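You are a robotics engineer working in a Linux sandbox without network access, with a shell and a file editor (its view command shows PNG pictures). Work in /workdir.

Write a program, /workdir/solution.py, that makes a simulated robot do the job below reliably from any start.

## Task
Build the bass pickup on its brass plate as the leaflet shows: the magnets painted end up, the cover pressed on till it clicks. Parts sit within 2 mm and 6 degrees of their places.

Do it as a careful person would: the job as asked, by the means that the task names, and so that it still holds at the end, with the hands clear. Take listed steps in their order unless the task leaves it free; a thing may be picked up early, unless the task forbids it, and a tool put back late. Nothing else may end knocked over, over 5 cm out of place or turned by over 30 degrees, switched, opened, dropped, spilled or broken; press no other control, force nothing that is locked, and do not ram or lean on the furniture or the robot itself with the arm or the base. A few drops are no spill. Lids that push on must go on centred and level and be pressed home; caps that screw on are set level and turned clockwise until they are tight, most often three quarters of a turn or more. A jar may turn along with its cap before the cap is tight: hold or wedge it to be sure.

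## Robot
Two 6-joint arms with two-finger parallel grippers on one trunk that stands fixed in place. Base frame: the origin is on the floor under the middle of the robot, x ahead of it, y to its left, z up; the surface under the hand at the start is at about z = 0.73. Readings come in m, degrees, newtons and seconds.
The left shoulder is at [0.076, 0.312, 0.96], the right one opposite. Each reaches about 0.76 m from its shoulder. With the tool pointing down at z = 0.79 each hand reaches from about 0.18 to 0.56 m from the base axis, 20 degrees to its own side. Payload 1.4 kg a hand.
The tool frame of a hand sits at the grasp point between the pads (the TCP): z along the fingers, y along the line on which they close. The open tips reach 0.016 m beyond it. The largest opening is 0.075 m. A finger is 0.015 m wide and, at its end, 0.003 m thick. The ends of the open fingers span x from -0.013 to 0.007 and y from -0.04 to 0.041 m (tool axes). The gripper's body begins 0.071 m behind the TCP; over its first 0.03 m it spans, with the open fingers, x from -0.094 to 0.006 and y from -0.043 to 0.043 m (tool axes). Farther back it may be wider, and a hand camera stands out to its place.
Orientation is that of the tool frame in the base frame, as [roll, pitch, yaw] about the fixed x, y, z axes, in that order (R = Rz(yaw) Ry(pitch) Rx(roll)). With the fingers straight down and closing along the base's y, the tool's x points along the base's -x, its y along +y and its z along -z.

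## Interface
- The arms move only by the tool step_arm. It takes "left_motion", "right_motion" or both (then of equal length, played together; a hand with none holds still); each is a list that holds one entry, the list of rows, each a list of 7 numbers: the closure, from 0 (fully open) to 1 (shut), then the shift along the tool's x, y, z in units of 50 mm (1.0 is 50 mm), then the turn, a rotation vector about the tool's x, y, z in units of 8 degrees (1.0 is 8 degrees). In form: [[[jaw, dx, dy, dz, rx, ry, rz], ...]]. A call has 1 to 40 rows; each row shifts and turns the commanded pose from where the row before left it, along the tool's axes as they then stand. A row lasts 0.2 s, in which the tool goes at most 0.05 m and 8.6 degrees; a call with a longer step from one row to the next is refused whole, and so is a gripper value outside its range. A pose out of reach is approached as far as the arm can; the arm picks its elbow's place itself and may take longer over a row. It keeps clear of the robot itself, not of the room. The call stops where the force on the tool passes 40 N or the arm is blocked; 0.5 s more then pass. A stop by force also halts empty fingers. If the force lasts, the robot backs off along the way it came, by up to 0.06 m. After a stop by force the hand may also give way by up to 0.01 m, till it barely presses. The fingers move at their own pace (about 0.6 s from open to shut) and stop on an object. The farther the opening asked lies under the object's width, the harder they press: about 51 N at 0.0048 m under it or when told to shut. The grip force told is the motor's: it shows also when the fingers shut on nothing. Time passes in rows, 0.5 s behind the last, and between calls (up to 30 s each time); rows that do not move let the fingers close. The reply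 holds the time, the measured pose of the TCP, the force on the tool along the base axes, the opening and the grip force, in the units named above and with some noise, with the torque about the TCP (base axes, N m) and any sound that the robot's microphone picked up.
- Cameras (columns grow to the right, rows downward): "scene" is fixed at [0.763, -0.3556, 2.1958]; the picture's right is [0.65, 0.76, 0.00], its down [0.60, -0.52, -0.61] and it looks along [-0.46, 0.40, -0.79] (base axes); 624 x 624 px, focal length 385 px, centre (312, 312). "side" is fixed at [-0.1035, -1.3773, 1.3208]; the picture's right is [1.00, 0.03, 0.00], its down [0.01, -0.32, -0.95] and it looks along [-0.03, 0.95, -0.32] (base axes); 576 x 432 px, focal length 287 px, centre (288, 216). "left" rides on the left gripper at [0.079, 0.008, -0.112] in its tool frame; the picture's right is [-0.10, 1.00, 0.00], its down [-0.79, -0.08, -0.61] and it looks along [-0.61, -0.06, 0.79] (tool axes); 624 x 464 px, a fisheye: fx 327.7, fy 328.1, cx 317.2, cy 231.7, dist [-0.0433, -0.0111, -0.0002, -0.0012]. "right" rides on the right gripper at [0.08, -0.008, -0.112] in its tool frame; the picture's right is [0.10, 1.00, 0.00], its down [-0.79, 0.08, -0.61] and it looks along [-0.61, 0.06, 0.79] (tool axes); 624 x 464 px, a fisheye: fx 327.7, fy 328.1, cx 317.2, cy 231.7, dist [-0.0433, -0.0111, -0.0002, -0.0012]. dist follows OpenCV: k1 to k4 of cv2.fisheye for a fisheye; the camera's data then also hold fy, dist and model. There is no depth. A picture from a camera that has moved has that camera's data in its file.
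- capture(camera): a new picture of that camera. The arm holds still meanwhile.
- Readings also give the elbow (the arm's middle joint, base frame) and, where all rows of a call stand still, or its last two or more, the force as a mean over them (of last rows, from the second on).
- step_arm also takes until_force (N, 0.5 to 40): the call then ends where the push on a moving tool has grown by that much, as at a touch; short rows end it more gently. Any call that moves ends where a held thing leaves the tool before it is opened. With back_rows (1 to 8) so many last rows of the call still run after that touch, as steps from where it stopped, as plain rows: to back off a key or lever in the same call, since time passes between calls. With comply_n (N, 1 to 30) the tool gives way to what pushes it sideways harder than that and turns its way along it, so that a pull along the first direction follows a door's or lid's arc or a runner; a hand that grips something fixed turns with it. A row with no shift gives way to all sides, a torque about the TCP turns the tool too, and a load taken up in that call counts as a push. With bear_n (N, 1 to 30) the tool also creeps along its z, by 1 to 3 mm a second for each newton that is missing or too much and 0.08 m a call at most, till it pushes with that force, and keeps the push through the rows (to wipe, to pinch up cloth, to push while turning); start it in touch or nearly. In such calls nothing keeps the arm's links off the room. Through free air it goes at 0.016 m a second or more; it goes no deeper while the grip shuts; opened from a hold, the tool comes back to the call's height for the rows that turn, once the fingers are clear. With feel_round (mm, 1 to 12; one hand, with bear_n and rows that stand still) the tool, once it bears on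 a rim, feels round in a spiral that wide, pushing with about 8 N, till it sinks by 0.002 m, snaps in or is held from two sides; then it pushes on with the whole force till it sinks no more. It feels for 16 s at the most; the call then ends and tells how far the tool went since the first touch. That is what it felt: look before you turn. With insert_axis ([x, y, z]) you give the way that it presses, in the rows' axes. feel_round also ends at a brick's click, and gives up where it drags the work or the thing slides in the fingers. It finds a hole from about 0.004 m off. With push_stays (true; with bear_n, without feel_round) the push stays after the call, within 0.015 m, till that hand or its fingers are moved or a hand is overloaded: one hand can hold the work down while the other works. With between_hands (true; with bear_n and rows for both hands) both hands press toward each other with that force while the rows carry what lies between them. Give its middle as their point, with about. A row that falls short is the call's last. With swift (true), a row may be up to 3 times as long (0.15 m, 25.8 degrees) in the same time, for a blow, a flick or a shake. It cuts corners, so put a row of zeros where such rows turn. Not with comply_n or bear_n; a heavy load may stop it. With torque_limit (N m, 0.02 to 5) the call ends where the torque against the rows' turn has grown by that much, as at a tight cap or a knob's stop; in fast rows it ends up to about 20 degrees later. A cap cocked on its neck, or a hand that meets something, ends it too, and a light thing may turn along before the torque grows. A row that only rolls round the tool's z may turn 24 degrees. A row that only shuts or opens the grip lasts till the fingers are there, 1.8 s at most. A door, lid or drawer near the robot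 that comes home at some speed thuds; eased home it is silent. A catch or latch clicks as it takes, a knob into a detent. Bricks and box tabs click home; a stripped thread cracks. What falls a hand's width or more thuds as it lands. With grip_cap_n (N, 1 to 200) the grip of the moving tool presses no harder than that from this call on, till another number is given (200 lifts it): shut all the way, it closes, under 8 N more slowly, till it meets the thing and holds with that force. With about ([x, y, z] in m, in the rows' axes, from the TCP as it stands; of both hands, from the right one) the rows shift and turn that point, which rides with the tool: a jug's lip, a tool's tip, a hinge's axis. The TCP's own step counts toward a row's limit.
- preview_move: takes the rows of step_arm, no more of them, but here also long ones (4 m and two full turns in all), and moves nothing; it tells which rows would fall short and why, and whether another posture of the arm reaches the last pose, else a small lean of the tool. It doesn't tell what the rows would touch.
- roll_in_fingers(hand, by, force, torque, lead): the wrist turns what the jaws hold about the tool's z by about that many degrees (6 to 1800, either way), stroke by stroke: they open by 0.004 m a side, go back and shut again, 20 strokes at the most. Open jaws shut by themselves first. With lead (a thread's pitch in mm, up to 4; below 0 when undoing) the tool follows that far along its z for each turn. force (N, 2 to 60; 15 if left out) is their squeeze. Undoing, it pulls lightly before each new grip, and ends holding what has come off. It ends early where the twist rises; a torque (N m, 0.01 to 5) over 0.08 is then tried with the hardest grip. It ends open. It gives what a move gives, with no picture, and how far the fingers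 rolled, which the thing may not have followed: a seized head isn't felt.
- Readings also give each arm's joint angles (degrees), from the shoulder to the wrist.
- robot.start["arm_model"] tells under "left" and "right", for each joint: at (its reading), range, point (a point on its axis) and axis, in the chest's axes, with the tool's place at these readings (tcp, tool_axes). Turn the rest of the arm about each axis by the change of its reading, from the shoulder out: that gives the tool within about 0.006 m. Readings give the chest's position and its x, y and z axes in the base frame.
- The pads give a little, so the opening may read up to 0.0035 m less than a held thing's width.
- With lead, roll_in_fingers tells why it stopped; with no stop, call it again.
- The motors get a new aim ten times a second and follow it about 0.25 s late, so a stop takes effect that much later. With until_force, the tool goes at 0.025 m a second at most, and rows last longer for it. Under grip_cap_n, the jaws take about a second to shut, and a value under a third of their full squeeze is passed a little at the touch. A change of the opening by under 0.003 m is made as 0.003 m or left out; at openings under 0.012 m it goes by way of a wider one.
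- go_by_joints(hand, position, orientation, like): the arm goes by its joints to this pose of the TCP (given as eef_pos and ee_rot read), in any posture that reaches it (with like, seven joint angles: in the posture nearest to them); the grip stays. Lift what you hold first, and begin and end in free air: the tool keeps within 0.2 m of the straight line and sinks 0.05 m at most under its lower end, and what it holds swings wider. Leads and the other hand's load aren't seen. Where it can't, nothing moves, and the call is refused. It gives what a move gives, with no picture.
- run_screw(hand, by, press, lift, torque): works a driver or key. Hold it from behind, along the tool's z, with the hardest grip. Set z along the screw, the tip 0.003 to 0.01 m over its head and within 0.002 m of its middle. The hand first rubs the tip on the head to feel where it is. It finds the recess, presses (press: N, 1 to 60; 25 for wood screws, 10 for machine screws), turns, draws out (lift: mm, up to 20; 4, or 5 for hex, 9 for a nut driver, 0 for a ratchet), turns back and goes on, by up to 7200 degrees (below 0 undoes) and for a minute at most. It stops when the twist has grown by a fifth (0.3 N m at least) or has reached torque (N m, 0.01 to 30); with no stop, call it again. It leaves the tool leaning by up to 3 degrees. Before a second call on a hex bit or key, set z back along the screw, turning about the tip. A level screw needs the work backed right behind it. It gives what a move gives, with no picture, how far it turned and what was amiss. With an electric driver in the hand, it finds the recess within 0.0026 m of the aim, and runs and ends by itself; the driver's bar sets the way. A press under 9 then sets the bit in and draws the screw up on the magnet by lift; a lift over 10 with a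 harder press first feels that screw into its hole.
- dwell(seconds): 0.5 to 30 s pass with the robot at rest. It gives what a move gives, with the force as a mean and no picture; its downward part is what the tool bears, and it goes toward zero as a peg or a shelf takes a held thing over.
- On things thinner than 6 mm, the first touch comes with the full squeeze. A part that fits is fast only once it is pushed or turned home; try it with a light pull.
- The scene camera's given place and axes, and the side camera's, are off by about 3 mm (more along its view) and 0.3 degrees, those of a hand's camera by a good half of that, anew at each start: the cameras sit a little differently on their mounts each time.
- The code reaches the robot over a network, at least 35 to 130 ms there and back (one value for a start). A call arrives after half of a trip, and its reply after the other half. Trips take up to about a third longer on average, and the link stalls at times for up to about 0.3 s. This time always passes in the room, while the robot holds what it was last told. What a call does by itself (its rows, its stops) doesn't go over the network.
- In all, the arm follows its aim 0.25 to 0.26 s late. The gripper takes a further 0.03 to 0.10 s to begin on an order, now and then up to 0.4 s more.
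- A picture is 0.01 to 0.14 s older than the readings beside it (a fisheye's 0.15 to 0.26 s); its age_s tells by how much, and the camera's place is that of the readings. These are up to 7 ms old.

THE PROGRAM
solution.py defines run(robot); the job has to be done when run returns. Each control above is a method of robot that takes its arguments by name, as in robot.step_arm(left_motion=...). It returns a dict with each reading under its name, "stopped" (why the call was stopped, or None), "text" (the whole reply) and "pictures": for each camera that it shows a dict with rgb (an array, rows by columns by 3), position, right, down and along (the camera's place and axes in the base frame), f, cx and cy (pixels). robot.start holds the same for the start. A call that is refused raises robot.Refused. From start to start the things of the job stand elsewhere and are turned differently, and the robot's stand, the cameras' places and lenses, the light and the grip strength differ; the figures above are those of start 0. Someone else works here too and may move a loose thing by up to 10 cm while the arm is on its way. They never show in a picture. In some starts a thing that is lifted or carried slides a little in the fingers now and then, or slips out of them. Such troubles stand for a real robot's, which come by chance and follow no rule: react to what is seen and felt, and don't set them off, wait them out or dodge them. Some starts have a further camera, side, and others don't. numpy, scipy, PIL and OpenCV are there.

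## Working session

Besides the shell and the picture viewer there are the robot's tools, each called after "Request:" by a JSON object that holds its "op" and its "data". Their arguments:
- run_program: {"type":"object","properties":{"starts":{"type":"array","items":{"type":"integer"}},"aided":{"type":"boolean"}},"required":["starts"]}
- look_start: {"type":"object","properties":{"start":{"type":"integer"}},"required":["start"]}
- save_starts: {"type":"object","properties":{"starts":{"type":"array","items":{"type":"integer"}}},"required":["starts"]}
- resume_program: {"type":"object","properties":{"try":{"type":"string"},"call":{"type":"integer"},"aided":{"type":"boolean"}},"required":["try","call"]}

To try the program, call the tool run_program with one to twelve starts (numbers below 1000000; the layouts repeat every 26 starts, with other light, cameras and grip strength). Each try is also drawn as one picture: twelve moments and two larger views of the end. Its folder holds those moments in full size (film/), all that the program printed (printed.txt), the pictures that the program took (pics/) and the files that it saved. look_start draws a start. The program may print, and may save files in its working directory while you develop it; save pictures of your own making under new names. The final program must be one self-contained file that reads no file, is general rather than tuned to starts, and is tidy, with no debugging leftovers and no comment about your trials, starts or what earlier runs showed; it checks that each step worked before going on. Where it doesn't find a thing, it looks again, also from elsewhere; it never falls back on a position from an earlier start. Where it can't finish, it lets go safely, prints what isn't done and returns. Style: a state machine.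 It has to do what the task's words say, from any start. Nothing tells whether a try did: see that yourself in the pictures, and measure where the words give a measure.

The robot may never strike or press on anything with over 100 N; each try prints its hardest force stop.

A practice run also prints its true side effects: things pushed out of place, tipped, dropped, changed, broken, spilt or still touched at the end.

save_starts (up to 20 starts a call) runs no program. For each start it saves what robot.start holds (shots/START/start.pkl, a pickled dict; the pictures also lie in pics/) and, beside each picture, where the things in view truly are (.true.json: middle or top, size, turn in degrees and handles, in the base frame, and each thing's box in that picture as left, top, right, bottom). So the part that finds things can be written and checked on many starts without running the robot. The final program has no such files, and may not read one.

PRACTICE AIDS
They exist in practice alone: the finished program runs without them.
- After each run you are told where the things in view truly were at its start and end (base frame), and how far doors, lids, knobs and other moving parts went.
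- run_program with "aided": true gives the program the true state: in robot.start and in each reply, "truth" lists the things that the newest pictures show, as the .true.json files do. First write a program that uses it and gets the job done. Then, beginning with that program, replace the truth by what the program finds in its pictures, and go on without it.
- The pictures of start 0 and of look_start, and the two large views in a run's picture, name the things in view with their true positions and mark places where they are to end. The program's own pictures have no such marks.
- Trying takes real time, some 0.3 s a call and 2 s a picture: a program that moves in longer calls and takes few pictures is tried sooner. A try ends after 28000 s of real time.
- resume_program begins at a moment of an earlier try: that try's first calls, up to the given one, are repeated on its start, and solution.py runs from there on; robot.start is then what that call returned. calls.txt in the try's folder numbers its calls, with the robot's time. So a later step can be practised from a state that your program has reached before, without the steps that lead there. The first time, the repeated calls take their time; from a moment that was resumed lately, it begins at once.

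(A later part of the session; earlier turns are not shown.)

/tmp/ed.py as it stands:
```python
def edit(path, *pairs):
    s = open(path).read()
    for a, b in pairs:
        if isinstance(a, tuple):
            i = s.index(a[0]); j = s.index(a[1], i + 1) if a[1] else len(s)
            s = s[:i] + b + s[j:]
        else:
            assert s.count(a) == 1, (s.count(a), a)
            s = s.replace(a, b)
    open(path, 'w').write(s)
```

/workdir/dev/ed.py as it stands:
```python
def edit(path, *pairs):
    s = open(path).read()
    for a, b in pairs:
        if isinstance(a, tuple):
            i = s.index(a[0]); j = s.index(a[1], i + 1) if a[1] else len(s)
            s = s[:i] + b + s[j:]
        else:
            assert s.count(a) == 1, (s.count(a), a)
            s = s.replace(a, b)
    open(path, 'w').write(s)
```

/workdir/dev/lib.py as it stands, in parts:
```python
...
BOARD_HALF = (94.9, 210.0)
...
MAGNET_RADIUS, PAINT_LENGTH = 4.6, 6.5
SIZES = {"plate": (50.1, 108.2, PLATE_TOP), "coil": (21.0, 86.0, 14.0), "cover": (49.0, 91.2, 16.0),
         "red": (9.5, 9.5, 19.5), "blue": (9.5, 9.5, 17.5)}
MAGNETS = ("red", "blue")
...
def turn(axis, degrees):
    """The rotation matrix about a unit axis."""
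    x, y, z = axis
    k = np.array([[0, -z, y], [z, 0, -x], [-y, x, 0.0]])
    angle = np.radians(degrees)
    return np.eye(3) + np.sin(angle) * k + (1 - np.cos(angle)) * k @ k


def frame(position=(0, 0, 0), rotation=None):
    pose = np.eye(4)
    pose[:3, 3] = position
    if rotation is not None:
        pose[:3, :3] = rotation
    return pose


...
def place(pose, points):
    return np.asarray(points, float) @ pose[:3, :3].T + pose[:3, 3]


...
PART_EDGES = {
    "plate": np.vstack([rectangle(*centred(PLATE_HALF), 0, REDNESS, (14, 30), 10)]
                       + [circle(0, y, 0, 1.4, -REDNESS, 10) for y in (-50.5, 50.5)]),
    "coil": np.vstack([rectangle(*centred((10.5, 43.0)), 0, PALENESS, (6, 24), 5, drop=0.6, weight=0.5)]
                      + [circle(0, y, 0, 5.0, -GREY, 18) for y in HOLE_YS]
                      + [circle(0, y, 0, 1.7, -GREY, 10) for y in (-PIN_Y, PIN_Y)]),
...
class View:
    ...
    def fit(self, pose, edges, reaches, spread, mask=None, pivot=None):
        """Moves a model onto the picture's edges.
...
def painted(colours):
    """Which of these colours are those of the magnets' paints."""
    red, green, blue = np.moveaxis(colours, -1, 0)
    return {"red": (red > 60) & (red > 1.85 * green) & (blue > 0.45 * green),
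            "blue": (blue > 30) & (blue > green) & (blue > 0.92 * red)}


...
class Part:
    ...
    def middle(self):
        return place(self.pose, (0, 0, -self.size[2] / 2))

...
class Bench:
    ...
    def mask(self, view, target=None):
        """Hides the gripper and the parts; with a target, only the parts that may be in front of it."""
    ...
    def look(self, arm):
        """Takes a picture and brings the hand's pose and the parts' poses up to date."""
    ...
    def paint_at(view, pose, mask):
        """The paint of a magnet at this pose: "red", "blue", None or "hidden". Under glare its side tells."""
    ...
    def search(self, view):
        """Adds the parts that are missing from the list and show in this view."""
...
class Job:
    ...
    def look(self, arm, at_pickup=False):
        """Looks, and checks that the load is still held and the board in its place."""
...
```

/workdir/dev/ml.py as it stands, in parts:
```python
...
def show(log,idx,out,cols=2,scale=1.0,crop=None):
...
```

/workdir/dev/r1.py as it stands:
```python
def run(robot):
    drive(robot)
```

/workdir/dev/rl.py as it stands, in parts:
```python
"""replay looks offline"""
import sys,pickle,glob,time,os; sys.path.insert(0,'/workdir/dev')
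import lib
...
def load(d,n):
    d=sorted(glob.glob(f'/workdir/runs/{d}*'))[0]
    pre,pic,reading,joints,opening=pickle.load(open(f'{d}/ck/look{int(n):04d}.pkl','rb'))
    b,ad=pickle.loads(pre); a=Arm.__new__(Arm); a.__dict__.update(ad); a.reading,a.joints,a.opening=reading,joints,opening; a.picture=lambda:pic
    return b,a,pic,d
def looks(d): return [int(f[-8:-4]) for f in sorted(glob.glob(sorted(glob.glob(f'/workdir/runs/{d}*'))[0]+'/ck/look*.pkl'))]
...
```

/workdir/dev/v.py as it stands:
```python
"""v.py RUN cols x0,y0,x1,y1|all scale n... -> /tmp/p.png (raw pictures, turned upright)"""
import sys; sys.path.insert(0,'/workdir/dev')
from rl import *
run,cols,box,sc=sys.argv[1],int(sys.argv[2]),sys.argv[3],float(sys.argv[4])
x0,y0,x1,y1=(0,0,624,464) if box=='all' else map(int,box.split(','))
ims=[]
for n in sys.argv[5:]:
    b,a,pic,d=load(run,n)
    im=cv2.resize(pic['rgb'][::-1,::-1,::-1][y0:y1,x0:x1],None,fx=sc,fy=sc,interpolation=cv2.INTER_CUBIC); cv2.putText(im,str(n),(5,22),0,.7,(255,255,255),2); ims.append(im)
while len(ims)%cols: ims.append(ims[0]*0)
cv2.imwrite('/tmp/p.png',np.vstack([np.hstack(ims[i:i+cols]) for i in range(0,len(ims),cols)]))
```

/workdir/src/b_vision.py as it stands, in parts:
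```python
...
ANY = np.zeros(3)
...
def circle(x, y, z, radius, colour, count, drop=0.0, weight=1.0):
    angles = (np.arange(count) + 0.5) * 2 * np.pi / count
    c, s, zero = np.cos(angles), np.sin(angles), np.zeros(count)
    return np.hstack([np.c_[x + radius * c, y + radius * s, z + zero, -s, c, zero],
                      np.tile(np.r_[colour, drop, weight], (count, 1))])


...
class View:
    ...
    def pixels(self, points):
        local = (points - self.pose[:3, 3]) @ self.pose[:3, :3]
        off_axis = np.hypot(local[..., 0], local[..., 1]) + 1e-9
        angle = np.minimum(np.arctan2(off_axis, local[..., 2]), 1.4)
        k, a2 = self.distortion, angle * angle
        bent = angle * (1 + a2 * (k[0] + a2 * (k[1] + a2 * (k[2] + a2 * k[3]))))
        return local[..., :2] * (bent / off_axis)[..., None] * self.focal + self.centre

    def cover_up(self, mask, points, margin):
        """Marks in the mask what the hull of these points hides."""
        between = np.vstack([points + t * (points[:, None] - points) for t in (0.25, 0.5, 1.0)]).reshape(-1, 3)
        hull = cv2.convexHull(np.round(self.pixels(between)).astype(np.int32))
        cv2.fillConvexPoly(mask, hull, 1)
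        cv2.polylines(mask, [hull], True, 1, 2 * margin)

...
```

View /tmp/p.png

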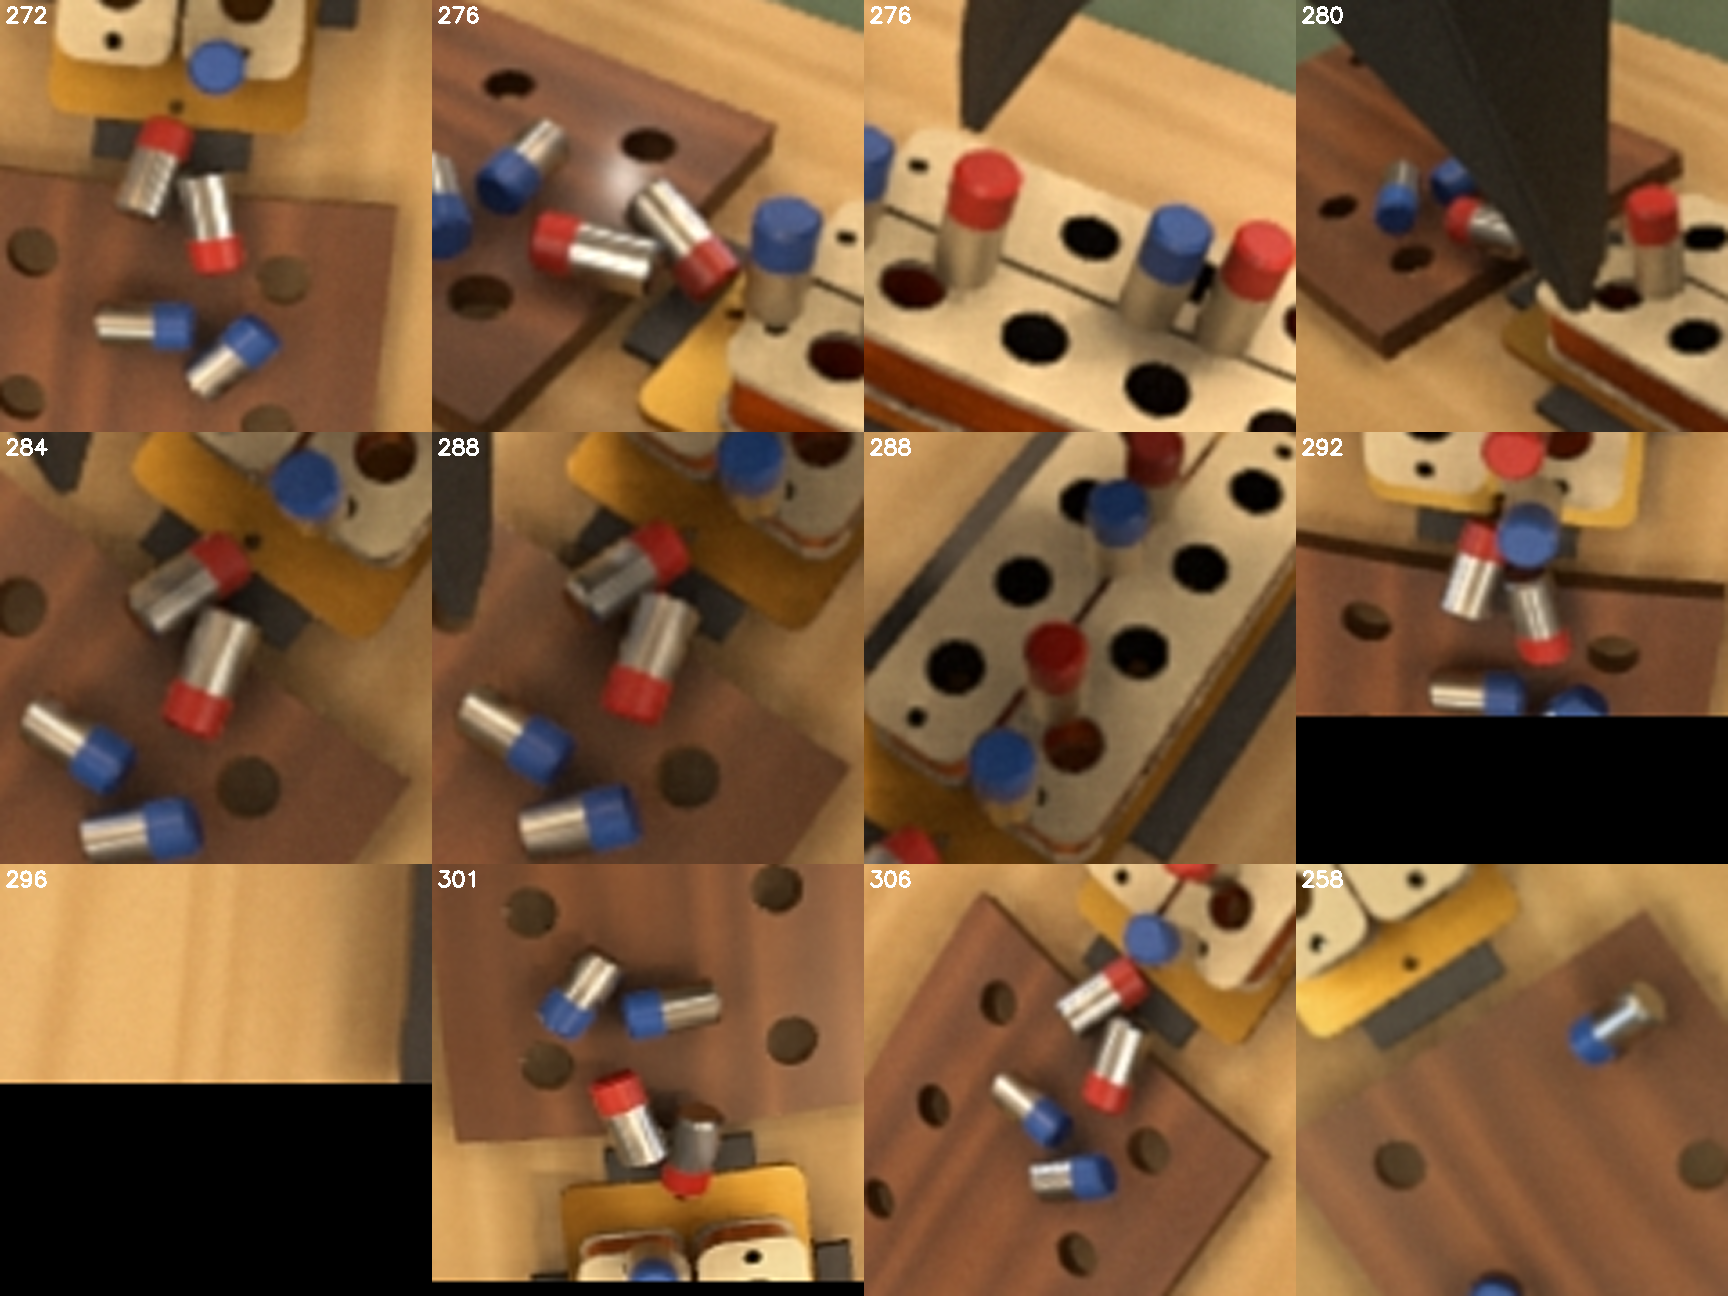

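```bash
cd /workdir
python3 - <<'E'
import sys; sys.path.insert(0,'/workdir/dev')
from ed import edit
edit('/workdir/src/b_vision.py',
('''    def cover_up(self, mask, points, margin):''','''    def point_at(self, pixel, z):
        """The point at this height that shows at a pixel."""
        spot = np.array([[(pixel - self.centre) / self.focal]])
        ray = self.pose[:3, :3] @ np.r_[cv2.fisheye.undistortPoints(spot, np.eye(3), np.array(self.distortion)).ravel(), 1]
        return self.pose[:3, 3] + ray * (z - self.pose[2, 3]) / min(ray[2], -0.01)

    def cover_up(self, mask, points, margin):'''))
E
cat > /tmp/patch.py <<'E'
ONTO_SIDE = turn(X, -90)
class Patch:
    """A patch of paint in a picture, to be compared with drawings of a magnet."""

    def __init__(self, view, kind, area, mask):
        self.view, self.kind = view, kind
        self.middle = np.argwhere(area).mean(0)[::-1]
        self.corner = left, top = np.maximum(self.middle.astype(int) - 55, 0)
        window = np.s_[top:top + 110, left:left + 110]
        self.area, self.seen = area[window], mask[window] == 0
        greyness = view.rgb[window][..., 2] / (view.rgb[window][..., 0] + 5)
        self.steel = np.clip((greyness - np.median(greyness[self.seen])) / 0.1 - 1, -1, 1)

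    def draw(self, pose, painted_length):
        """Where the paint and the steel of a magnet at this pose would show."""
        rims = place(pose, RIM - np.array([0, painted_length, SIZES[self.kind][2]])[:, None, None] * Z)
        rims = np.round((self.view.pixels(rims) - self.corner) * 16).astype(np.int32)
        drawing = np.zeros(self.area.shape, np.uint8)
        paint_is_nearer = (self.view.pose[:3, 3] - pose[:3, 3]) @ pose[:3, 2] > -painted_length
        for piece in (2, 1) if paint_is_nearer else (1, 2):
            cv2.fillConvexPoly(drawing, cv2.convexHull(np.vstack(rims[piece - 1:piece + 1])), piece, shift=4)
        return drawing == 1, drawing == 2

    def match(self, axes, height, painted_length=PAINT_LENGTH):
        """The pose of a magnet with these axes and its painted end at this height, and how well it fits the patch."""
        pixel = self.middle
        for _ in range(3):
            pose = frame(self.view.point_at(pixel, height), axes)
            paint, steel = self.draw(pose, painted_length)
            shown = paint & self.seen
            if shown.sum() <= 0.6 * paint.sum():
                return pose, 0, 0
            pixel = pixel + self.middle - self.corner - np.argwhere(shown).mean(0)[::-1]
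        overlap = (shown & self.area).sum() / (shown | self.area).sum()
        return pose, overlap, (self.steel * (steel & self.seen)).sum() / paint.sum()
RIM = circle(0, 0, 0, 4.4, ANY, 16)[:, :3]
def patches(view, mask):
    for kind, paint in painted(view.rgb).items():
        count, labels, stats, middles = cv2.connectedComponentsWithStats((paint & (mask == 0)).astype(np.uint8))
        for i in range(1, count):
            if stats[i, 4] < 30: continue
            point = view.point_at(middles[i], 15)
            distance = norm(point - view.pose[:3, 3])
            size = stats[i, 4] * (distance / view.focal[0]) ** 2
            if distance < 280 and 25 < size < 220 and (np.abs(point[:2]) < np.add(BOARD_HALF, 40)).all():
                yield Patch(view, kind, labels == i, mask)
E
dev/build.sh dev/r1.py; cat > dev/t16.py <<'E'
import sys; sys.path.insert(0,'/workdir/dev')
from rl import *
exec(open('/tmp/patch.py').read())
run=sys.argv[1]
for n in sys.argv[2:]:
    b,a,pic,d=load(run,n); v=b.look(a); t=time.time()
    for p in patches(v,v.blind):
        L=SIZES[p.kind][2]; out=[]
        for h in (0,6.2,16.6):
            pose,o,s=p.match(np.eye(3),h+L); out.append('S%d(%.0f %.0f) %.2f %+.2f'%(h,*pose[:2,3],o,s))
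        for h in (0,6.2,16.6):
            r=[(p.match(turn(Z,y)@ONTO_SIDE,h+4.75),y) for y in range(0,360,10)]
            (pose,o,s),y=max(r,key=lambda q:q[0][1]+0.15*q[0][2]); out.append('L%d(%.0f %.0f y%d) %.2f %+.2f'%(h,*place(pose,(0,0,-L/2))[:2],y,o,s))
        print(n,p.kind[0],' | '.join(out))
    print('%.1fs'%(time.time()-t))
E
python3 dev/t16.py 021_start9 272 276 284 288 301 306
```

```text
272 r S0(-11 77) 0.69 +0.10 | S6(-11 76) 0.70 +0.10 | S16(-12 74) 0.71 +0.12 | L0(-8 73 y20) 0.74 +1.71 | L6(-9 72 y20) 0.76 +1.76 | L16(-10 69 y10) 0.84 +1.52
272 r S0(-0 56) 0.63 -0.14 | S6(-1 55) 0.61 -0.11 | S16(-1 54) 0.60 -0.12 | L0(2 63 y170) 0.69 +1.22 | L6(-1 63 y190) 0.73 +1.06 | L16(-3 61 y200) 0.69 +1.05
272 r S0(-5 23) 0.88 -0.08 | S6(-5 23) 0.93 -0.07 | S16(-6 24) 0.90 -0.05 | L0(-3 16 y10) 0.78 -0.68 | L6(-3 16 y10) 0.81 -0.67 | L16(-4 17 y10) 0.86 -0.66
272 r S0(3 -20) 0.96 -0.13 | S6(3 -18) 0.94 -0.09 | S16(2 -15) 0.88 -0.03 | L0(4 -15 y180) 0.64 +1.03 | L6(3 -13 y190) 0.69 +1.15 | L16(2 -11 y190) 0.70 +1.17
272 b S0(-18 94) 0.71 -0.06 | S6(-18 93) 0.70 -0.08 | S16(-18 90) 0.71 -0.13 | L0(-15 101 y140) 0.72 +0.90 | L6(-14 100 y140) 0.73 +0.82 | L16(-14 97 y140) 0.74 +0.64
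272 b S0(-5 93) 0.89 +0.01 | S6(-5 91) 0.87 -0.05 | S16(-5 88) 0.82 -0.11 | L0(-10 96 y260) 0.77 +1.16 | L6(-10 95 y260) 0.81 +1.14 | L16(0 92 y100) 0.94 +0.44
272 b S0(-8 41) 0.88 +0.04 | S6(-8 41) 0.92 +0.05 | S16(-8 41) 0.95 +0.01 | L0(-13 39 y300) 0.69 +0.89 | L6(-13 39 y300) 0.72 +0.84 | L16(-13 38 y300) 0.77 +0.74
272 b S0(3 -7) 0.84 +0.13 | S6(2 -6) 0.86 +0.10 | S16(1 -4) 0.94 +0.01 | L0(7 -13 y40) 0.76 -0.82 | L6(5 -13 y20) 0.78 -0.93 | L16(4 -11 y20) 0.83 -1.01
0.4s
276 r S0(21 -17) 0.84 -0.87 | S6(13 -17) 0.91 -0.91 | S16(1 -15) 0.89 -0.81 | L0(41 -19 y90) 0.72 -0.73 | L6(33 -19 y80) 0.78 -0.72 | L16(21 -17 y90) 0.90 -0.73
276 r S0(12 28) 0.85 -0.73 | S6(5 26) 0.92 -0.75 | S16(-6 24) 0.90 -0.67 | L0(30 34 y120) 0.70 -0.27 | L6(24 32 y120) 0.77 -0.22 | L16(13 29 y110) 0.90 -0.26
276 r S0(-8 53) 0.51 -0.48 | S6(-13 51) 0.47 -0.47 | S16(-23 46) 0.40 -0.50 | L0(4 65 y170) 0.69 +0.80 | L6(-4 62 y190) 0.65 +0.91 | L16(-14 58 y190) 0.57 +0.96
276 r S0(-16 75) 0.70 -0.81 | S6(-21 71) 0.67 -0.83 | S16(-30 64) 0.57 -0.83 | L0(-2 76 y30) 0.68 +1.66 | L6(-8 73 y30) 0.74 +1.52 | L16(-17 66 y30) 0.82 +1.30
276 b S0(19 -4) 0.84 -0.40 | S6(12 -4) 0.93 -0.45 | S16(1 -4) 0.89 -0.53 | L0(36 -5 y80) 0.75 -0.26 | L6(29 -4 y90) 0.82 -0.32 | L16(17 -4 y90) 0.94 -0.43
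276 b S0(9 48) 0.82 -0.32 | S6(2 45) 0.92 -0.38 | S16(-9 41) 0.91 -0.47 | L0(23 49 y60) 0.70 +0.06 | L6(18 50 y100) 0.80 -0.30 | L16(6 47 y110) 0.92 -0.42
276 b S0(-21 93) 0.96 -0.53 | S6(-26 88) 0.90 -0.60 | S16(-34 80) 0.76 -0.66 | L0(-10 105 y140) 0.86 +0.43 | L6(-14 99 y130) 0.93 +0.37 | L16(-22 86 y70) 0.88 +0.66
276 b S0(-6 91) 0.84 -0.53 | S6(-12 86) 0.79 -0.58 | S16(-22 79) 0.71 -0.59 | L0(8 99 y100) 0.93 +0.49 | L6(2 95 y100) 0.94 +0.41 | L16(-20 87 y260) 0.62 +2.12
0.5s
284 r S0(-12 77) 0.76 -0.18 | S6(-13 77) 0.77 -0.18 | S16(-15 76) 0.78 -0.17 | L0(-8 72 y20) 0.68 +1.69 | L6(-9 72 y20) 0.74 +1.56 | L16(-11 70 y20) 0.81 +1.36
284 r S0(-2 56) 0.66 -0.12 | S6(-3 57) 0.62 -0.12 | S16(-6 57) 0.57 -0.08 | L0(3 62 y160) 0.75 +1.26 | L6(2 62 y160) 0.74 +1.08 | L16(-6 63 y210) 0.68 +1.21
284 r S0(-2 20) 0.66 -0.34 | S6(-4 21) 0.69 -0.34 | S16(-6 24) 0.73 -0.35 | L0(4 12 y30) 0.59 -1.18 | L6(2 13 y30) 0.62 -1.16 | L16(1 16 y40) 0.65 -1.17
284 r S0(7 -24) 0.87 -0.22 | S6(5 -21) 0.88 -0.19 | S16(2 -16) 0.88 -0.16 | L0(10 -36 y0) 0.78 -0.61 | L6(12 -32 y30) 0.82 -0.62 | L16(8 -27 y20) 0.85 -0.59
284 b S0(-18 95) 0.68 +0.11 | S6(-19 94) 0.69 +0.07 | S16(-20 92) 0.71 -0.01 | L0(-13 101 y140) 0.68 +0.78 | L6(-14 99 y130) 0.67 +0.73 | L16(-16 98 y140) 0.70 +0.45
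284 b S0(-5 93) 0.85 -0.07 | S6(-6 92) 0.83 -0.12 | S16(-8 90) 0.78 -0.19 | L0(3 96 y100) 0.88 +0.61 | L6(1 94 y100) 0.90 +0.48 | L16(-12 93 y260) 0.77 +1.28
284 b S0(-5 39) 0.85 +0.11 | S6(-6 40) 0.90 +0.08 | S16(-8 41) 0.93 +0.01 | L0(3 36 y70) 0.75 +0.44 | L6(1 37 y70) 0.80 +0.40 | L16(-1 37 y60) 0.87 +0.26
284 b S0(6 -10) 0.86 -0.07 | S6(4 -8) 0.92 -0.14 | S16(1 -4) 0.90 -0.21 | L0(13 -17 y60) 0.78 -0.56 | L6(11 -15 y50) 0.82 -0.58 | L16(9 -10 y60) 0.88 -0.66
0.4s
288 r S0(-12 78) 0.78 -0.23 | S6(-14 78) 0.80 -0.23 | S16(-16 78) 0.81 -0.22 | L0(-7 72 y20) 0.74 +1.39 | L6(-9 72 y20) 0.78 +1.35 | L16(-11 72 y20) 0.83 +1.18
288 r S0(-2 58) 0.58 +0.02 | S6(-4 58) 0.57 +0.05 | S16(-7 60) 0.51 +0.10 | L0(3 62 y160) 0.76 +1.19 | L6(1 63 y160) 0.76 +1.04 | L16(-1 65 y160) 0.72 +0.74
288 r S0(-2 18) 0.43 -0.47 | S6(-4 21) 0.44 -0.49 | S16(-6 25) 0.44 -0.46 | L0(2 8 y10) 0.46 -1.04 | L6(3 11 y30) 0.47 -0.95 | L16(1 15 y40) 0.47 -1.01
288 r S0(7 -26) 0.77 -0.17 | S6(5 -22) 0.76 -0.15 | S16(2 -16) 0.72 -0.08 | L0(11 -25 y180) 0.54 +0.87 | L6(9 -21 y180) 0.58 +0.91 | L16(6 -14 y180) 0.60 +0.85
288 b S0(-20 95) 0.80 +0.00 | S6(-21 95) 0.81 -0.02 | S16(-22 94) 0.78 -0.06 | L0(-14 99 y130) 0.86 +1.04 | L6(-15 99 y130) 0.88 +0.92 | L16(-17 99 y140) 0.90 +0.50
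288 b S0(-5 93) 0.87 -0.04 | S6(-7 93) 0.86 -0.06 | S16(-9 92) 0.81 -0.09 | L0(3 95 y100) 0.90 +0.49 | L6(1 94 y100) 0.93 +0.37 | L16(-13 94 y260) 0.76 +1.40
288 b S0(-4 37) 0.89 +0.01 | S6(-6 38) 0.92 -0.06 | S16(-8 41) 0.91 -0.12 | L0(3 31 y60) 0.78 +0.21 | L6(2 35 y80) 0.81 +0.26 | L16(-1 37 y70) 0.88 +0.10
288 b S0(6 -12) 0.87 -0.26 | S6(4 -9) 0.90 -0.33 | S16(1 -3) 0.88 -0.41 | L0(14 -20 y60) 0.80 -0.54 | L6(12 -18 y50) 0.86 -0.62 | L16(8 -12 y50) 0.90 -0.68
0.4s
301 r S0(-1 59) 0.41 +0.33 | S6(-1 61) 0.39 +0.32 | S16(-1 64) 0.37 +0.33 | L0(3 62 y160) 0.67 +0.64 | L6(2 64 y160) 0.63 +0.51 | L16(-5 67 y210) 0.47 +1.26
301 r S0(-11 79) 0.76 -0.28 | S6(-11 81) 0.77 -0.26 | S16(-11 83) 0.77 -0.25 | L0(-9 70 y20) 0.81 +1.23 | L6(-9 71 y20) 0.83 +1.23 | L16(-10 74 y10) 0.84 +1.04
301 b S0(-5 94) 0.87 +0.02 | S6(-5 95) 0.88 +0.02 | S16(-5 97) 0.84 -0.02 | L0(1 92 y90) 0.82 +0.77 | L6(1 93 y90) 0.85 +0.61 | L16(1 96 y100) 0.90 +0.38
301 b S0(-19 95) 0.76 +0.15 | S6(-19 96) 0.77 +0.15 | S16(-19 98) 0.73 +0.13 | L0(-15 97 y130) 0.82 +1.19 | L6(-14 98 y130) 0.86 +1.04 | L16(-15 101 y140) 0.88 +0.76
0.2s
306 r S0(-13 77) 0.77 -0.49 | S6(-16 75) 0.74 -0.47 | S16(-20 71) 0.70 -0.49 | L0(-6 74 y20) 0.75 +1.81 | L6(-9 72 y20) 0.77 +1.74 | L16(-13 68 y20) 0.82 +1.58
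306 r S0(-3 54) 0.64 -0.29 | S6(-6 53) 0.63 -0.27 | S16(-11 50) 0.57 -0.24 | L0(2 50 y0) 0.71 +1.59 | L6(-1 48 y0) 0.74 +1.60 | L16(-6 46 y0) 0.75 +1.52
306 r S0(2 26) 0.85 -0.39 | S6(-1 25) 0.88 -0.39 | S16(-6 24) 0.89 -0.36 | L0(13 31 y120) 0.78 -0.23 | L6(9 31 y130) 0.79 -0.13 | L16(1 32 y170) 0.82 +0.06
306 b S0(-19 94) 0.87 -0.22 | S6(-22 91) 0.86 -0.28 | S16(-25 87) 0.88 -0.29 | L0(-12 102 y140) 0.88 +0.64 | L6(-14 99 y130) 0.91 +0.67 | L16(-18 94 y130) 0.91 +0.56
306 b S0(-5 92) 0.85 -0.23 | S6(-8 89) 0.81 -0.27 | S16(-12 85) 0.79 -0.31 | L0(4 97 y100) 0.92 +0.51 | L6(2 94 y100) 0.93 +0.45 | L16(-15 90 y260) 0.72 +1.85
306 b S0(-1 45) 0.91 +0.01 | S6(-4 44) 0.89 -0.03 | S16(-8 41) 0.83 -0.09 | L0(7 44 y50) 0.80 +0.45 | L6(4 42 y50) 0.83 +0.40 | L16(0 41 y60) 0.88 +0.22
0.3s
```

```bash
cd /workdir; cat > dev/t17.py <<'E'
"""stats of magnet confirmation in logged approach / release / inspect looks"""
import sys,re; sys.path.insert(0,'/workdir/dev')
from rl import *
exec(open('/tmp/patch.py').read())
for run in sys.argv[1:]:
    d=sorted(glob.glob(f'/workdir/runs/{run}*'))[0]; state=None; tgt=None
    for l in open(d+'/log.txt'):
        w=l.split()
        if l.startswith('STATE'):
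            state=w[3]
            if state=='approach':
                m=re.search(r'(\w+)\((\S+) (\S+) ',l); tgt=(m[1],np.array([float(m[2]),float(m[3])]))
        elif l.startswith(' look') and (state in('approach','release') and tgt[0] in MAGNETS or state=='inspect'):
            try: b,a,pic,_=load(run,w[1])
            except Exception as e: continue
            v=b.look(a)
            if not v.located: print(run,w[1],state,'LOST'); continue
            ms=[p for p in b.parts if p.kind in MAGNETS]
            if state=='approach': ms=[min(ms,key=lambda p:norm(p.pose[:2,3]-tgt[1]))]
            elif state=='release': ms=[p for p in ms if not p.seat and abs(p.pose[1,3])<40]
            for p in ms:
                e=PART_EDGES[p.kind].copy(); pl=PAINT_LENGTH if state=='approach' else p.size[2]-14; e[:,9]=pl
                f=v.fit(p.pose,e,(6,4,3,2),((1.5,1.5,.01) if state=='approach' else (.3,.3,1))+(.01,.01,.01))
                pa=b.paint_at(v,f.pose,v.blind)
                print(run,w[1],state,p.kind,f.met,f.shown,pa,'%.1f %.1f %.1f'%tuple((f.pose-p.pose)[:3,3]),'BAD' if not(f.share>.7 and f.met>12 and pa in(p.kind,'hidden')) else 'ok',flush=True)
E
(timeout 550 python3 dev/t17.py 020_start27 020_start40 020_start42 019_start0 019_start1 019_start11 > /tmp/a1.txt 2>&1 &) ; timeout 550 python3 dev/t17.py 020_start9 020_start4 019_start3 019_start6 019_start9 018_start2 018_start6 > /tmp/a2.txt 2>&1; sleep 20; cat /tmp/a1.txt /tmp/a2.txt | awk '{c[$3" "$NF]++} END{for(k in c)print k,c[k]}'; grep -h -E "BAD|LOST|Error" /tmp/a1.txt /tmp/a2.txt | head -70
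```

```text
approach BAD 1
release BAD 3
inspect BAD 16
inspect ok 40
approach ok 115
release ok 53
020_start27 351 inspect blue 10 28 blue 0.1 0.1 0.3 BAD
020_start27 351 inspect red 16 28 red -0.1 -0.1 -0.3 BAD
020_start27 351 inspect blue 13 28 blue 0.0 0.1 -0.3 BAD
020_start27 351 inspect blue 11 28 blue -0.1 -0.2 0.6 BAD
020_start40 500 inspect blue 16 28 blue -0.1 -0.1 0.1 BAD
020_start42 368 inspect blue 18 28 blue 0.1 0.1 -0.4 BAD
020_start42 368 inspect red 19 28 red -0.1 -0.1 -0.2 BAD
020_start42 368 inspect red 28 28 None -0.1 -0.1 -0.4 BAD
020_start9 344 release blue 16 23 blue 0.1 0.2 -0.3 BAD
020_start9 348 inspect blue 17 28 blue 0.0 0.0 0.0 BAD
020_start9 348 inspect blue 18 28 blue -0.0 -0.0 -0.4 BAD
020_start4 320 release blue 12 18 hidden 0.4 -0.1 -0.7 BAD
020_start4 327 approach blue 18 28 blue -0.0 -0.3 -0.0 BAD
020_start4 430 release blue 5 28 None 0.1 0.0 0.1 BAD
020_start4 454 inspect blue 14 28 blue -0.1 0.0 -1.0 BAD
020_start4 454 inspect red 19 28 red 0.0 0.1 -0.2 BAD
020_start4 454 inspect blue 17 28 blue 0.0 0.1 -0.4 BAD
020_start4 454 inspect blue 19 28 blue 0.1 0.1 -0.4 BAD
020_start4 454 inspect blue 10 28 blue 0.2 0.3 0.7 BAD
018_start2 346 inspect blue 18 28 blue 0.0 -0.0 -0.4 BAD
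```

```bash
cd /workdir; cat /tmp/a1.txt /tmp/a2.txt | awk '$3=="approach"{printf "%s/%s ", $5,$6}' | tr ' ' '\n' | sort -n | uniq -c | tr '\n' ';'; echo; grep "020_start4 3[2]" /tmp/a2.txt; cat /tmp/a1.txt /tmp/a2.txt | awk '$3=="release"{printf "%s/%s:%s ", $5,$6,substr($7,1,1)}'; echo; sed -n '/STATE 31[0-9]/,/STATE 34[0-9]/p' runs/020_start4/log.txt | cut -c1-220 | head -40; python3 dev/v.py 020_start4 3 190,130,450,360 2 311 316 320 324 327 330 2>&1 | tail -1
```

```text
      1 18/28;      1 20/28;      3 21/28;      2 22/28;      4 23/28;      5 24/28;     11 25/28;     15 26/28;     28 27/28;     46 28/28;
020_start4 320 release blue 12 18 hidden 0.4 -0.1 -0.7 BAD
020_start4 324 approach blue 21 28 blue 1.4 -1.4 -0.0 ok
020_start4 327 approach blue 18 28 blue -0.0 -0.3 -0.0 BAD
22/23:r 24/24:r 26/26:r 27/27:r 17/22:b 23/24:b 20/21:b 22/23:b 16/16:h 28/28:r 14/18:h 24/26:r 25/28:b 28/28:b 28/28:b 21/21:b 26/28:r 28/28:r 28/28:r 21/21:r 22/28:b 15/15:h 24/28:b 21/21:b 28/28:r 17/17:h 23/28:r 26/28:r 21/24:b 17/17:h 27/28:b 16/23:b 27/27:r 23/23:r 19/20:r 19/21:r 23/23:b 20/21:b 12/18:h 5/28:N 17/20:r 25/28:r 20/21:r 27/28:r 28/28:b 27/28:b 26/28:b 22/23:b 15/17:h 26/28:r 26/28:r 27/27:r 24/28:b 25/26:b 21/21:b 26/26:b 
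STATE 316 t434 release 
 look 320 l ok corr [-0.26 -0.38 -0.66  0.09 -0.04 -0.01] op 15.1 board:317/321,316/321 plate:75/75 coil:79/80,56/56  
  OFF blue [0. 0.] [0. 0. 0.] t0.0
STATE 320 t438 choose 
  parts plate(0.3 0.3 2.6 y0.2 t0.0) cover(-52.0 -134.8 16.1 y2.9 t0.3) coil(11.2 0.1 16.6 y0.3 t0.0)* coil(-11.0 0.7 16.6 y0.4 t0.0)* leaflet 179.6 magnets 8
STATE 320 t438 approach left blue(-24.0 83.0 17.5 y-0.0 t0.0) pitch -24 open 24 spin 0 way [-0.17 -0.99  0.  ] 
 look 324 l ok corr [-0.09 -0.76  0.32 -0.1   0.12 -0.17] op 23.2 board:241/253,241/253 plate:55/62 coil:60/60,96/96  
 look 327 l ok corr [ 0.04 -0.38  0.01  0.05 -0.   -0.04] op 23.2 board:233/237,232/237 plate:47/50 coil:52/52,79/79  
  MISS [ 2.21 -1.05  4.12 -0.05 -0.26  0.04] lead [-0.44 -0.02 -1.77]
STATE 327 t452 surround 
 look 330 l ok corr [-0.06  0.27  0.08  0.06 -0.04  0.1 ] op 23.2 board:223/225,222/225 plate:43/47 coil:48/48,73/73  
  MISS [-1.77  1.12  0.23 -0.    0.18  0.03] lead [ 1.2  -0.96 -1.97]
 look 333 l ok corr [ 0.35 -0.15  0.36 -0.1  -0.07 -0.05] op 23.2 board:227/232,227/232 plate:46/49 coil:47/47,74/75  
  MISS [ 0.04  1.74 -0.82 -0.06 -0.09 -0.04] lead [-0.3  -1.68 -0.72]
 look 336 l ok corr [-0.21 -0.25 -0.16  0.02  0.01 -0.  ] op 23.2 board:223/226,222/226 plate:43/47 coil:57/59,73/73  
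  MISS [-1.8   0.1   0.92 -0.04  0.39 -0.15] lead [ 1.24 -1.1  -2.22]
STATE 336 t465 grasp 
 look 339 l ok corr [-1.26  3.23 -0.14 -0.1  -0.55  0.64] op 0.0 board:115/239,207/211,236/240 plate:43/47 coil:39/41,73/73  
  TRUTH moved black pickup cover [448. -85. 747.] [450. -86. 747.]
  TRUTH moved pickup kit board [500.  50. 738.] [503.  48. 738.]
  DEPTH 4.3 of 8.5
 look 344 l ok corr [-0.46 -0.17 -0.05 -0.05 -0.05  0.08] op 17.7 board:220/225,220/225 plate:45/46 coil:54/56,69/69  
  DEPTH 10.0 of 8.5
 look 349 l ok corr [-0.17 -0.46 -0.23  0.08 -0.03 -0.09] op 17.7 board:220/224,219/224 plate:44/45 coil:57/58,69/69  
  DEPTH 10.6 of 8.5
 look 354 l ok corr [ 0.24  0.21  0.17  0.   -0.02 -0.01] op 17.7 board:217/222,219/223 plate:44/46 coil:54/56,69/69  
  DEPTH 10.2 of 8.5
 look 359 l ok corr [ 0.03 -0.01 -0.25  0.02  0.05 -0.08] op 17.7 board:218/223,217/223 plate:46/46 coil:52/53,69/69  
  DEPTH 10.1 of 8.5
 look 364 l ok corr [-0.08  1.19 -0.31 -0.09  0.09  0.09] op 8.1 board:230/234,231/234 plate:42/46 coil:56/58,71/71  
  DEPTH 6.2 of 8.5
STATE 365 t489 carry 
 look 368 l ok corr [-1.74  0.45  0.22  0.05 -0.04  0.07] op 8.1 board:263/270,261/268 held:8/14,9/14 plate:54/62 coil:56/58,93/93 load blue(-31.7 80.1 50.8 y0.9 t0.4) [ 2.46  0.   19.77] 
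 look 371 l ok corr [-0.21  0.9   0.17  0.01  0.02 -0.  ] op 8.1 board:254/254,254/254 held:8/14,8/14 plate:52/57 coil:63/63,71/75 load blue(-12.4 31.0 51.7 y0.1 t0.2) [ 2.46  0.   19.77] 
STATE 371 t494 slip_in 
 look 374 l ok corr [-1.   -0.68  0.45 -0.02 -0.03 -0.12] op 8.1 board:248/248,248/248 held:8/14,7/14 plate:52/57 coil:59/62,72/74 load blue(-12.3 27.0 39.1 y0.2 t13.2) [ 2.46  0.   19.77] 
  MISS [-0.22 -1.03  1.48  0.19  0.12 -0.18] lead [-0.26 -0.71 -0.87]
 look 378 l ok corr [-1.31 -0.75  0.96 -0.13 -0.   -0.06] op 8.1 board:243/243,243/243 held:7/14,7/14 plate:48/50 coil:59/61,71/73 load blue(-16.8 24.1 28.8 y-0.6 t1.4) [ 2.46  0.   19.77] 
  OFF blue [7.25 8.71] [-5.06 -5.2   8.71] t1.4
 look 382 l ok corr [ 0.68  0.4  -0.71  0.15 -0.06  0.1 ] op 8.1 board:248/248,248/248 held:6/14,7/14 plate:52/59 coil:60/61,73/75 load blue(-10.4 28.8 38.1 y0.3 t13.1) [ 2.46  0.   19.77] 
FileNotFoundError: [Errno 2] No such file or directory: '/workdir/runs/020_start4/ck/look0311.pkl'
```

```bash
cd /workdir; cat > dev/t18.py <<'E'
"""colours of red patches: real paint vs empty holes"""
import sys,re; sys.path.insert(0,'/workdir/dev')
from rl import *
exec(open('/tmp/patch.py').read())
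for run in sys.argv[1:]:
    for n in looks(run)[12::5]:
        try: b,a,pic,_=load(run,n); v=b.look(a)
        except Exception as e: continue
        if not v.located: continue
        for p in patches(v,v.blind):
            col=v.rgb[p.corner[1]:p.corner[1]+110,p.corner[0]:p.corner[0]+110]
            ms=[m for m in b.parts if m.kind==p.kind]
            d=min([norm(v.pixels(place(m.pose,(0,0,-2)))-p.middle) for m in ms]+[999])
            print(run,n,p.kind,'REAL' if d<12 else 'FALSE',np.median(col[p.area],0).round(),'area',p.area.sum(),'at',v.point_at(p.middle,15).round(),'bg',np.percentile(col[...,0][p.seen],75).round(),flush=True)
E
(timeout 280 python3 dev/t18.py 020_start27 020_start40 020_start42 019_start0 019_start1 > /tmp/a1.txt 2>&1 &) ; timeout 280 python3 dev/t18.py 020_start9 019_start3 019_start6 018_start2 019_start11 > /tmp/a2.txt 2>&1; sleep 10; cat /tmp/a1.txt /tmp/a2.txt | awk '{c[$3" "$4]++} END{for(k in c)print k,c[k]}'; grep -h FALSE /tmp/a1.txt /tmp/a2.txt | head -50; grep -h "red REAL" /tmp/a1.txt /tmp/a2.txt | tr -d '[]' | sort -k5 -n | head -12
```

```text
blue REAL 255
red FALSE 4
blue FALSE 2
red REAL 245
020_start27 97 red FALSE [129.  69.  34.] area 199 at [ -0. 100.  15.] bg 150.0
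020_start40 308 red FALSE [105.  56.  27.] area 86 at [16. 94. 15.] bg 129.0
020_start40 308 red FALSE [106.  56.  27.] area 488 at [  9. 114.  15.] bg 118.0
020_start40 308 red FALSE [122.  65.  31.] area 108 at [ 10. 132.  15.] bg 120.0
019_start0 191 blue FALSE [157. 177. 179.] area 271 at [  77. -241.   15.] bg 153.0
019_start0 191 blue FALSE [165. 185. 185.] area 68 at [ 119. -241.   15.] bg 150.0
020_start9 212 red REAL 71. 25. 15. area 199 at -6. 10. 15. bg 249.0
018_start2 109 red REAL 72. 20. 11. area 147 at 10. -8. 15. bg 204.0
020_start27 184 red REAL 77. 18. 10. area 116 at  -9. -13.  15. bg 225.0
020_start42 182 red REAL 81. 27. 14. area 111 at 25.  6. 15. bg 185.0
020_start9 178 red REAL 81. 19. 10. area 92 at 38. 42. 15. bg 236.0
020_start9 368 red REAL 82. 25. 18. area 115 at -10.   7.  15. bg 79.0
018_start2 217 red REAL 85. 28. 17. area 97 at -11.   9.  15. bg 126.0
019_start3 228 red REAL 85. 35. 21. area 88 at -24. 114.  15. bg 103.0
019_start0 174 red REAL 93. 35. 23. area 244 at -24. 132.  15. bg 99.0
020_start27 254 red REAL 93. 26. 14. area 195 at -13.  -8.  15. bg 170.0
020_start40 358 red REAL 96. 27. 16. area 257 at  22. 185.  15. bg 162.0
020_start40 255 red REAL 97. 27. 15. area 164 at -24. 114.  15. bg 129.0
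```

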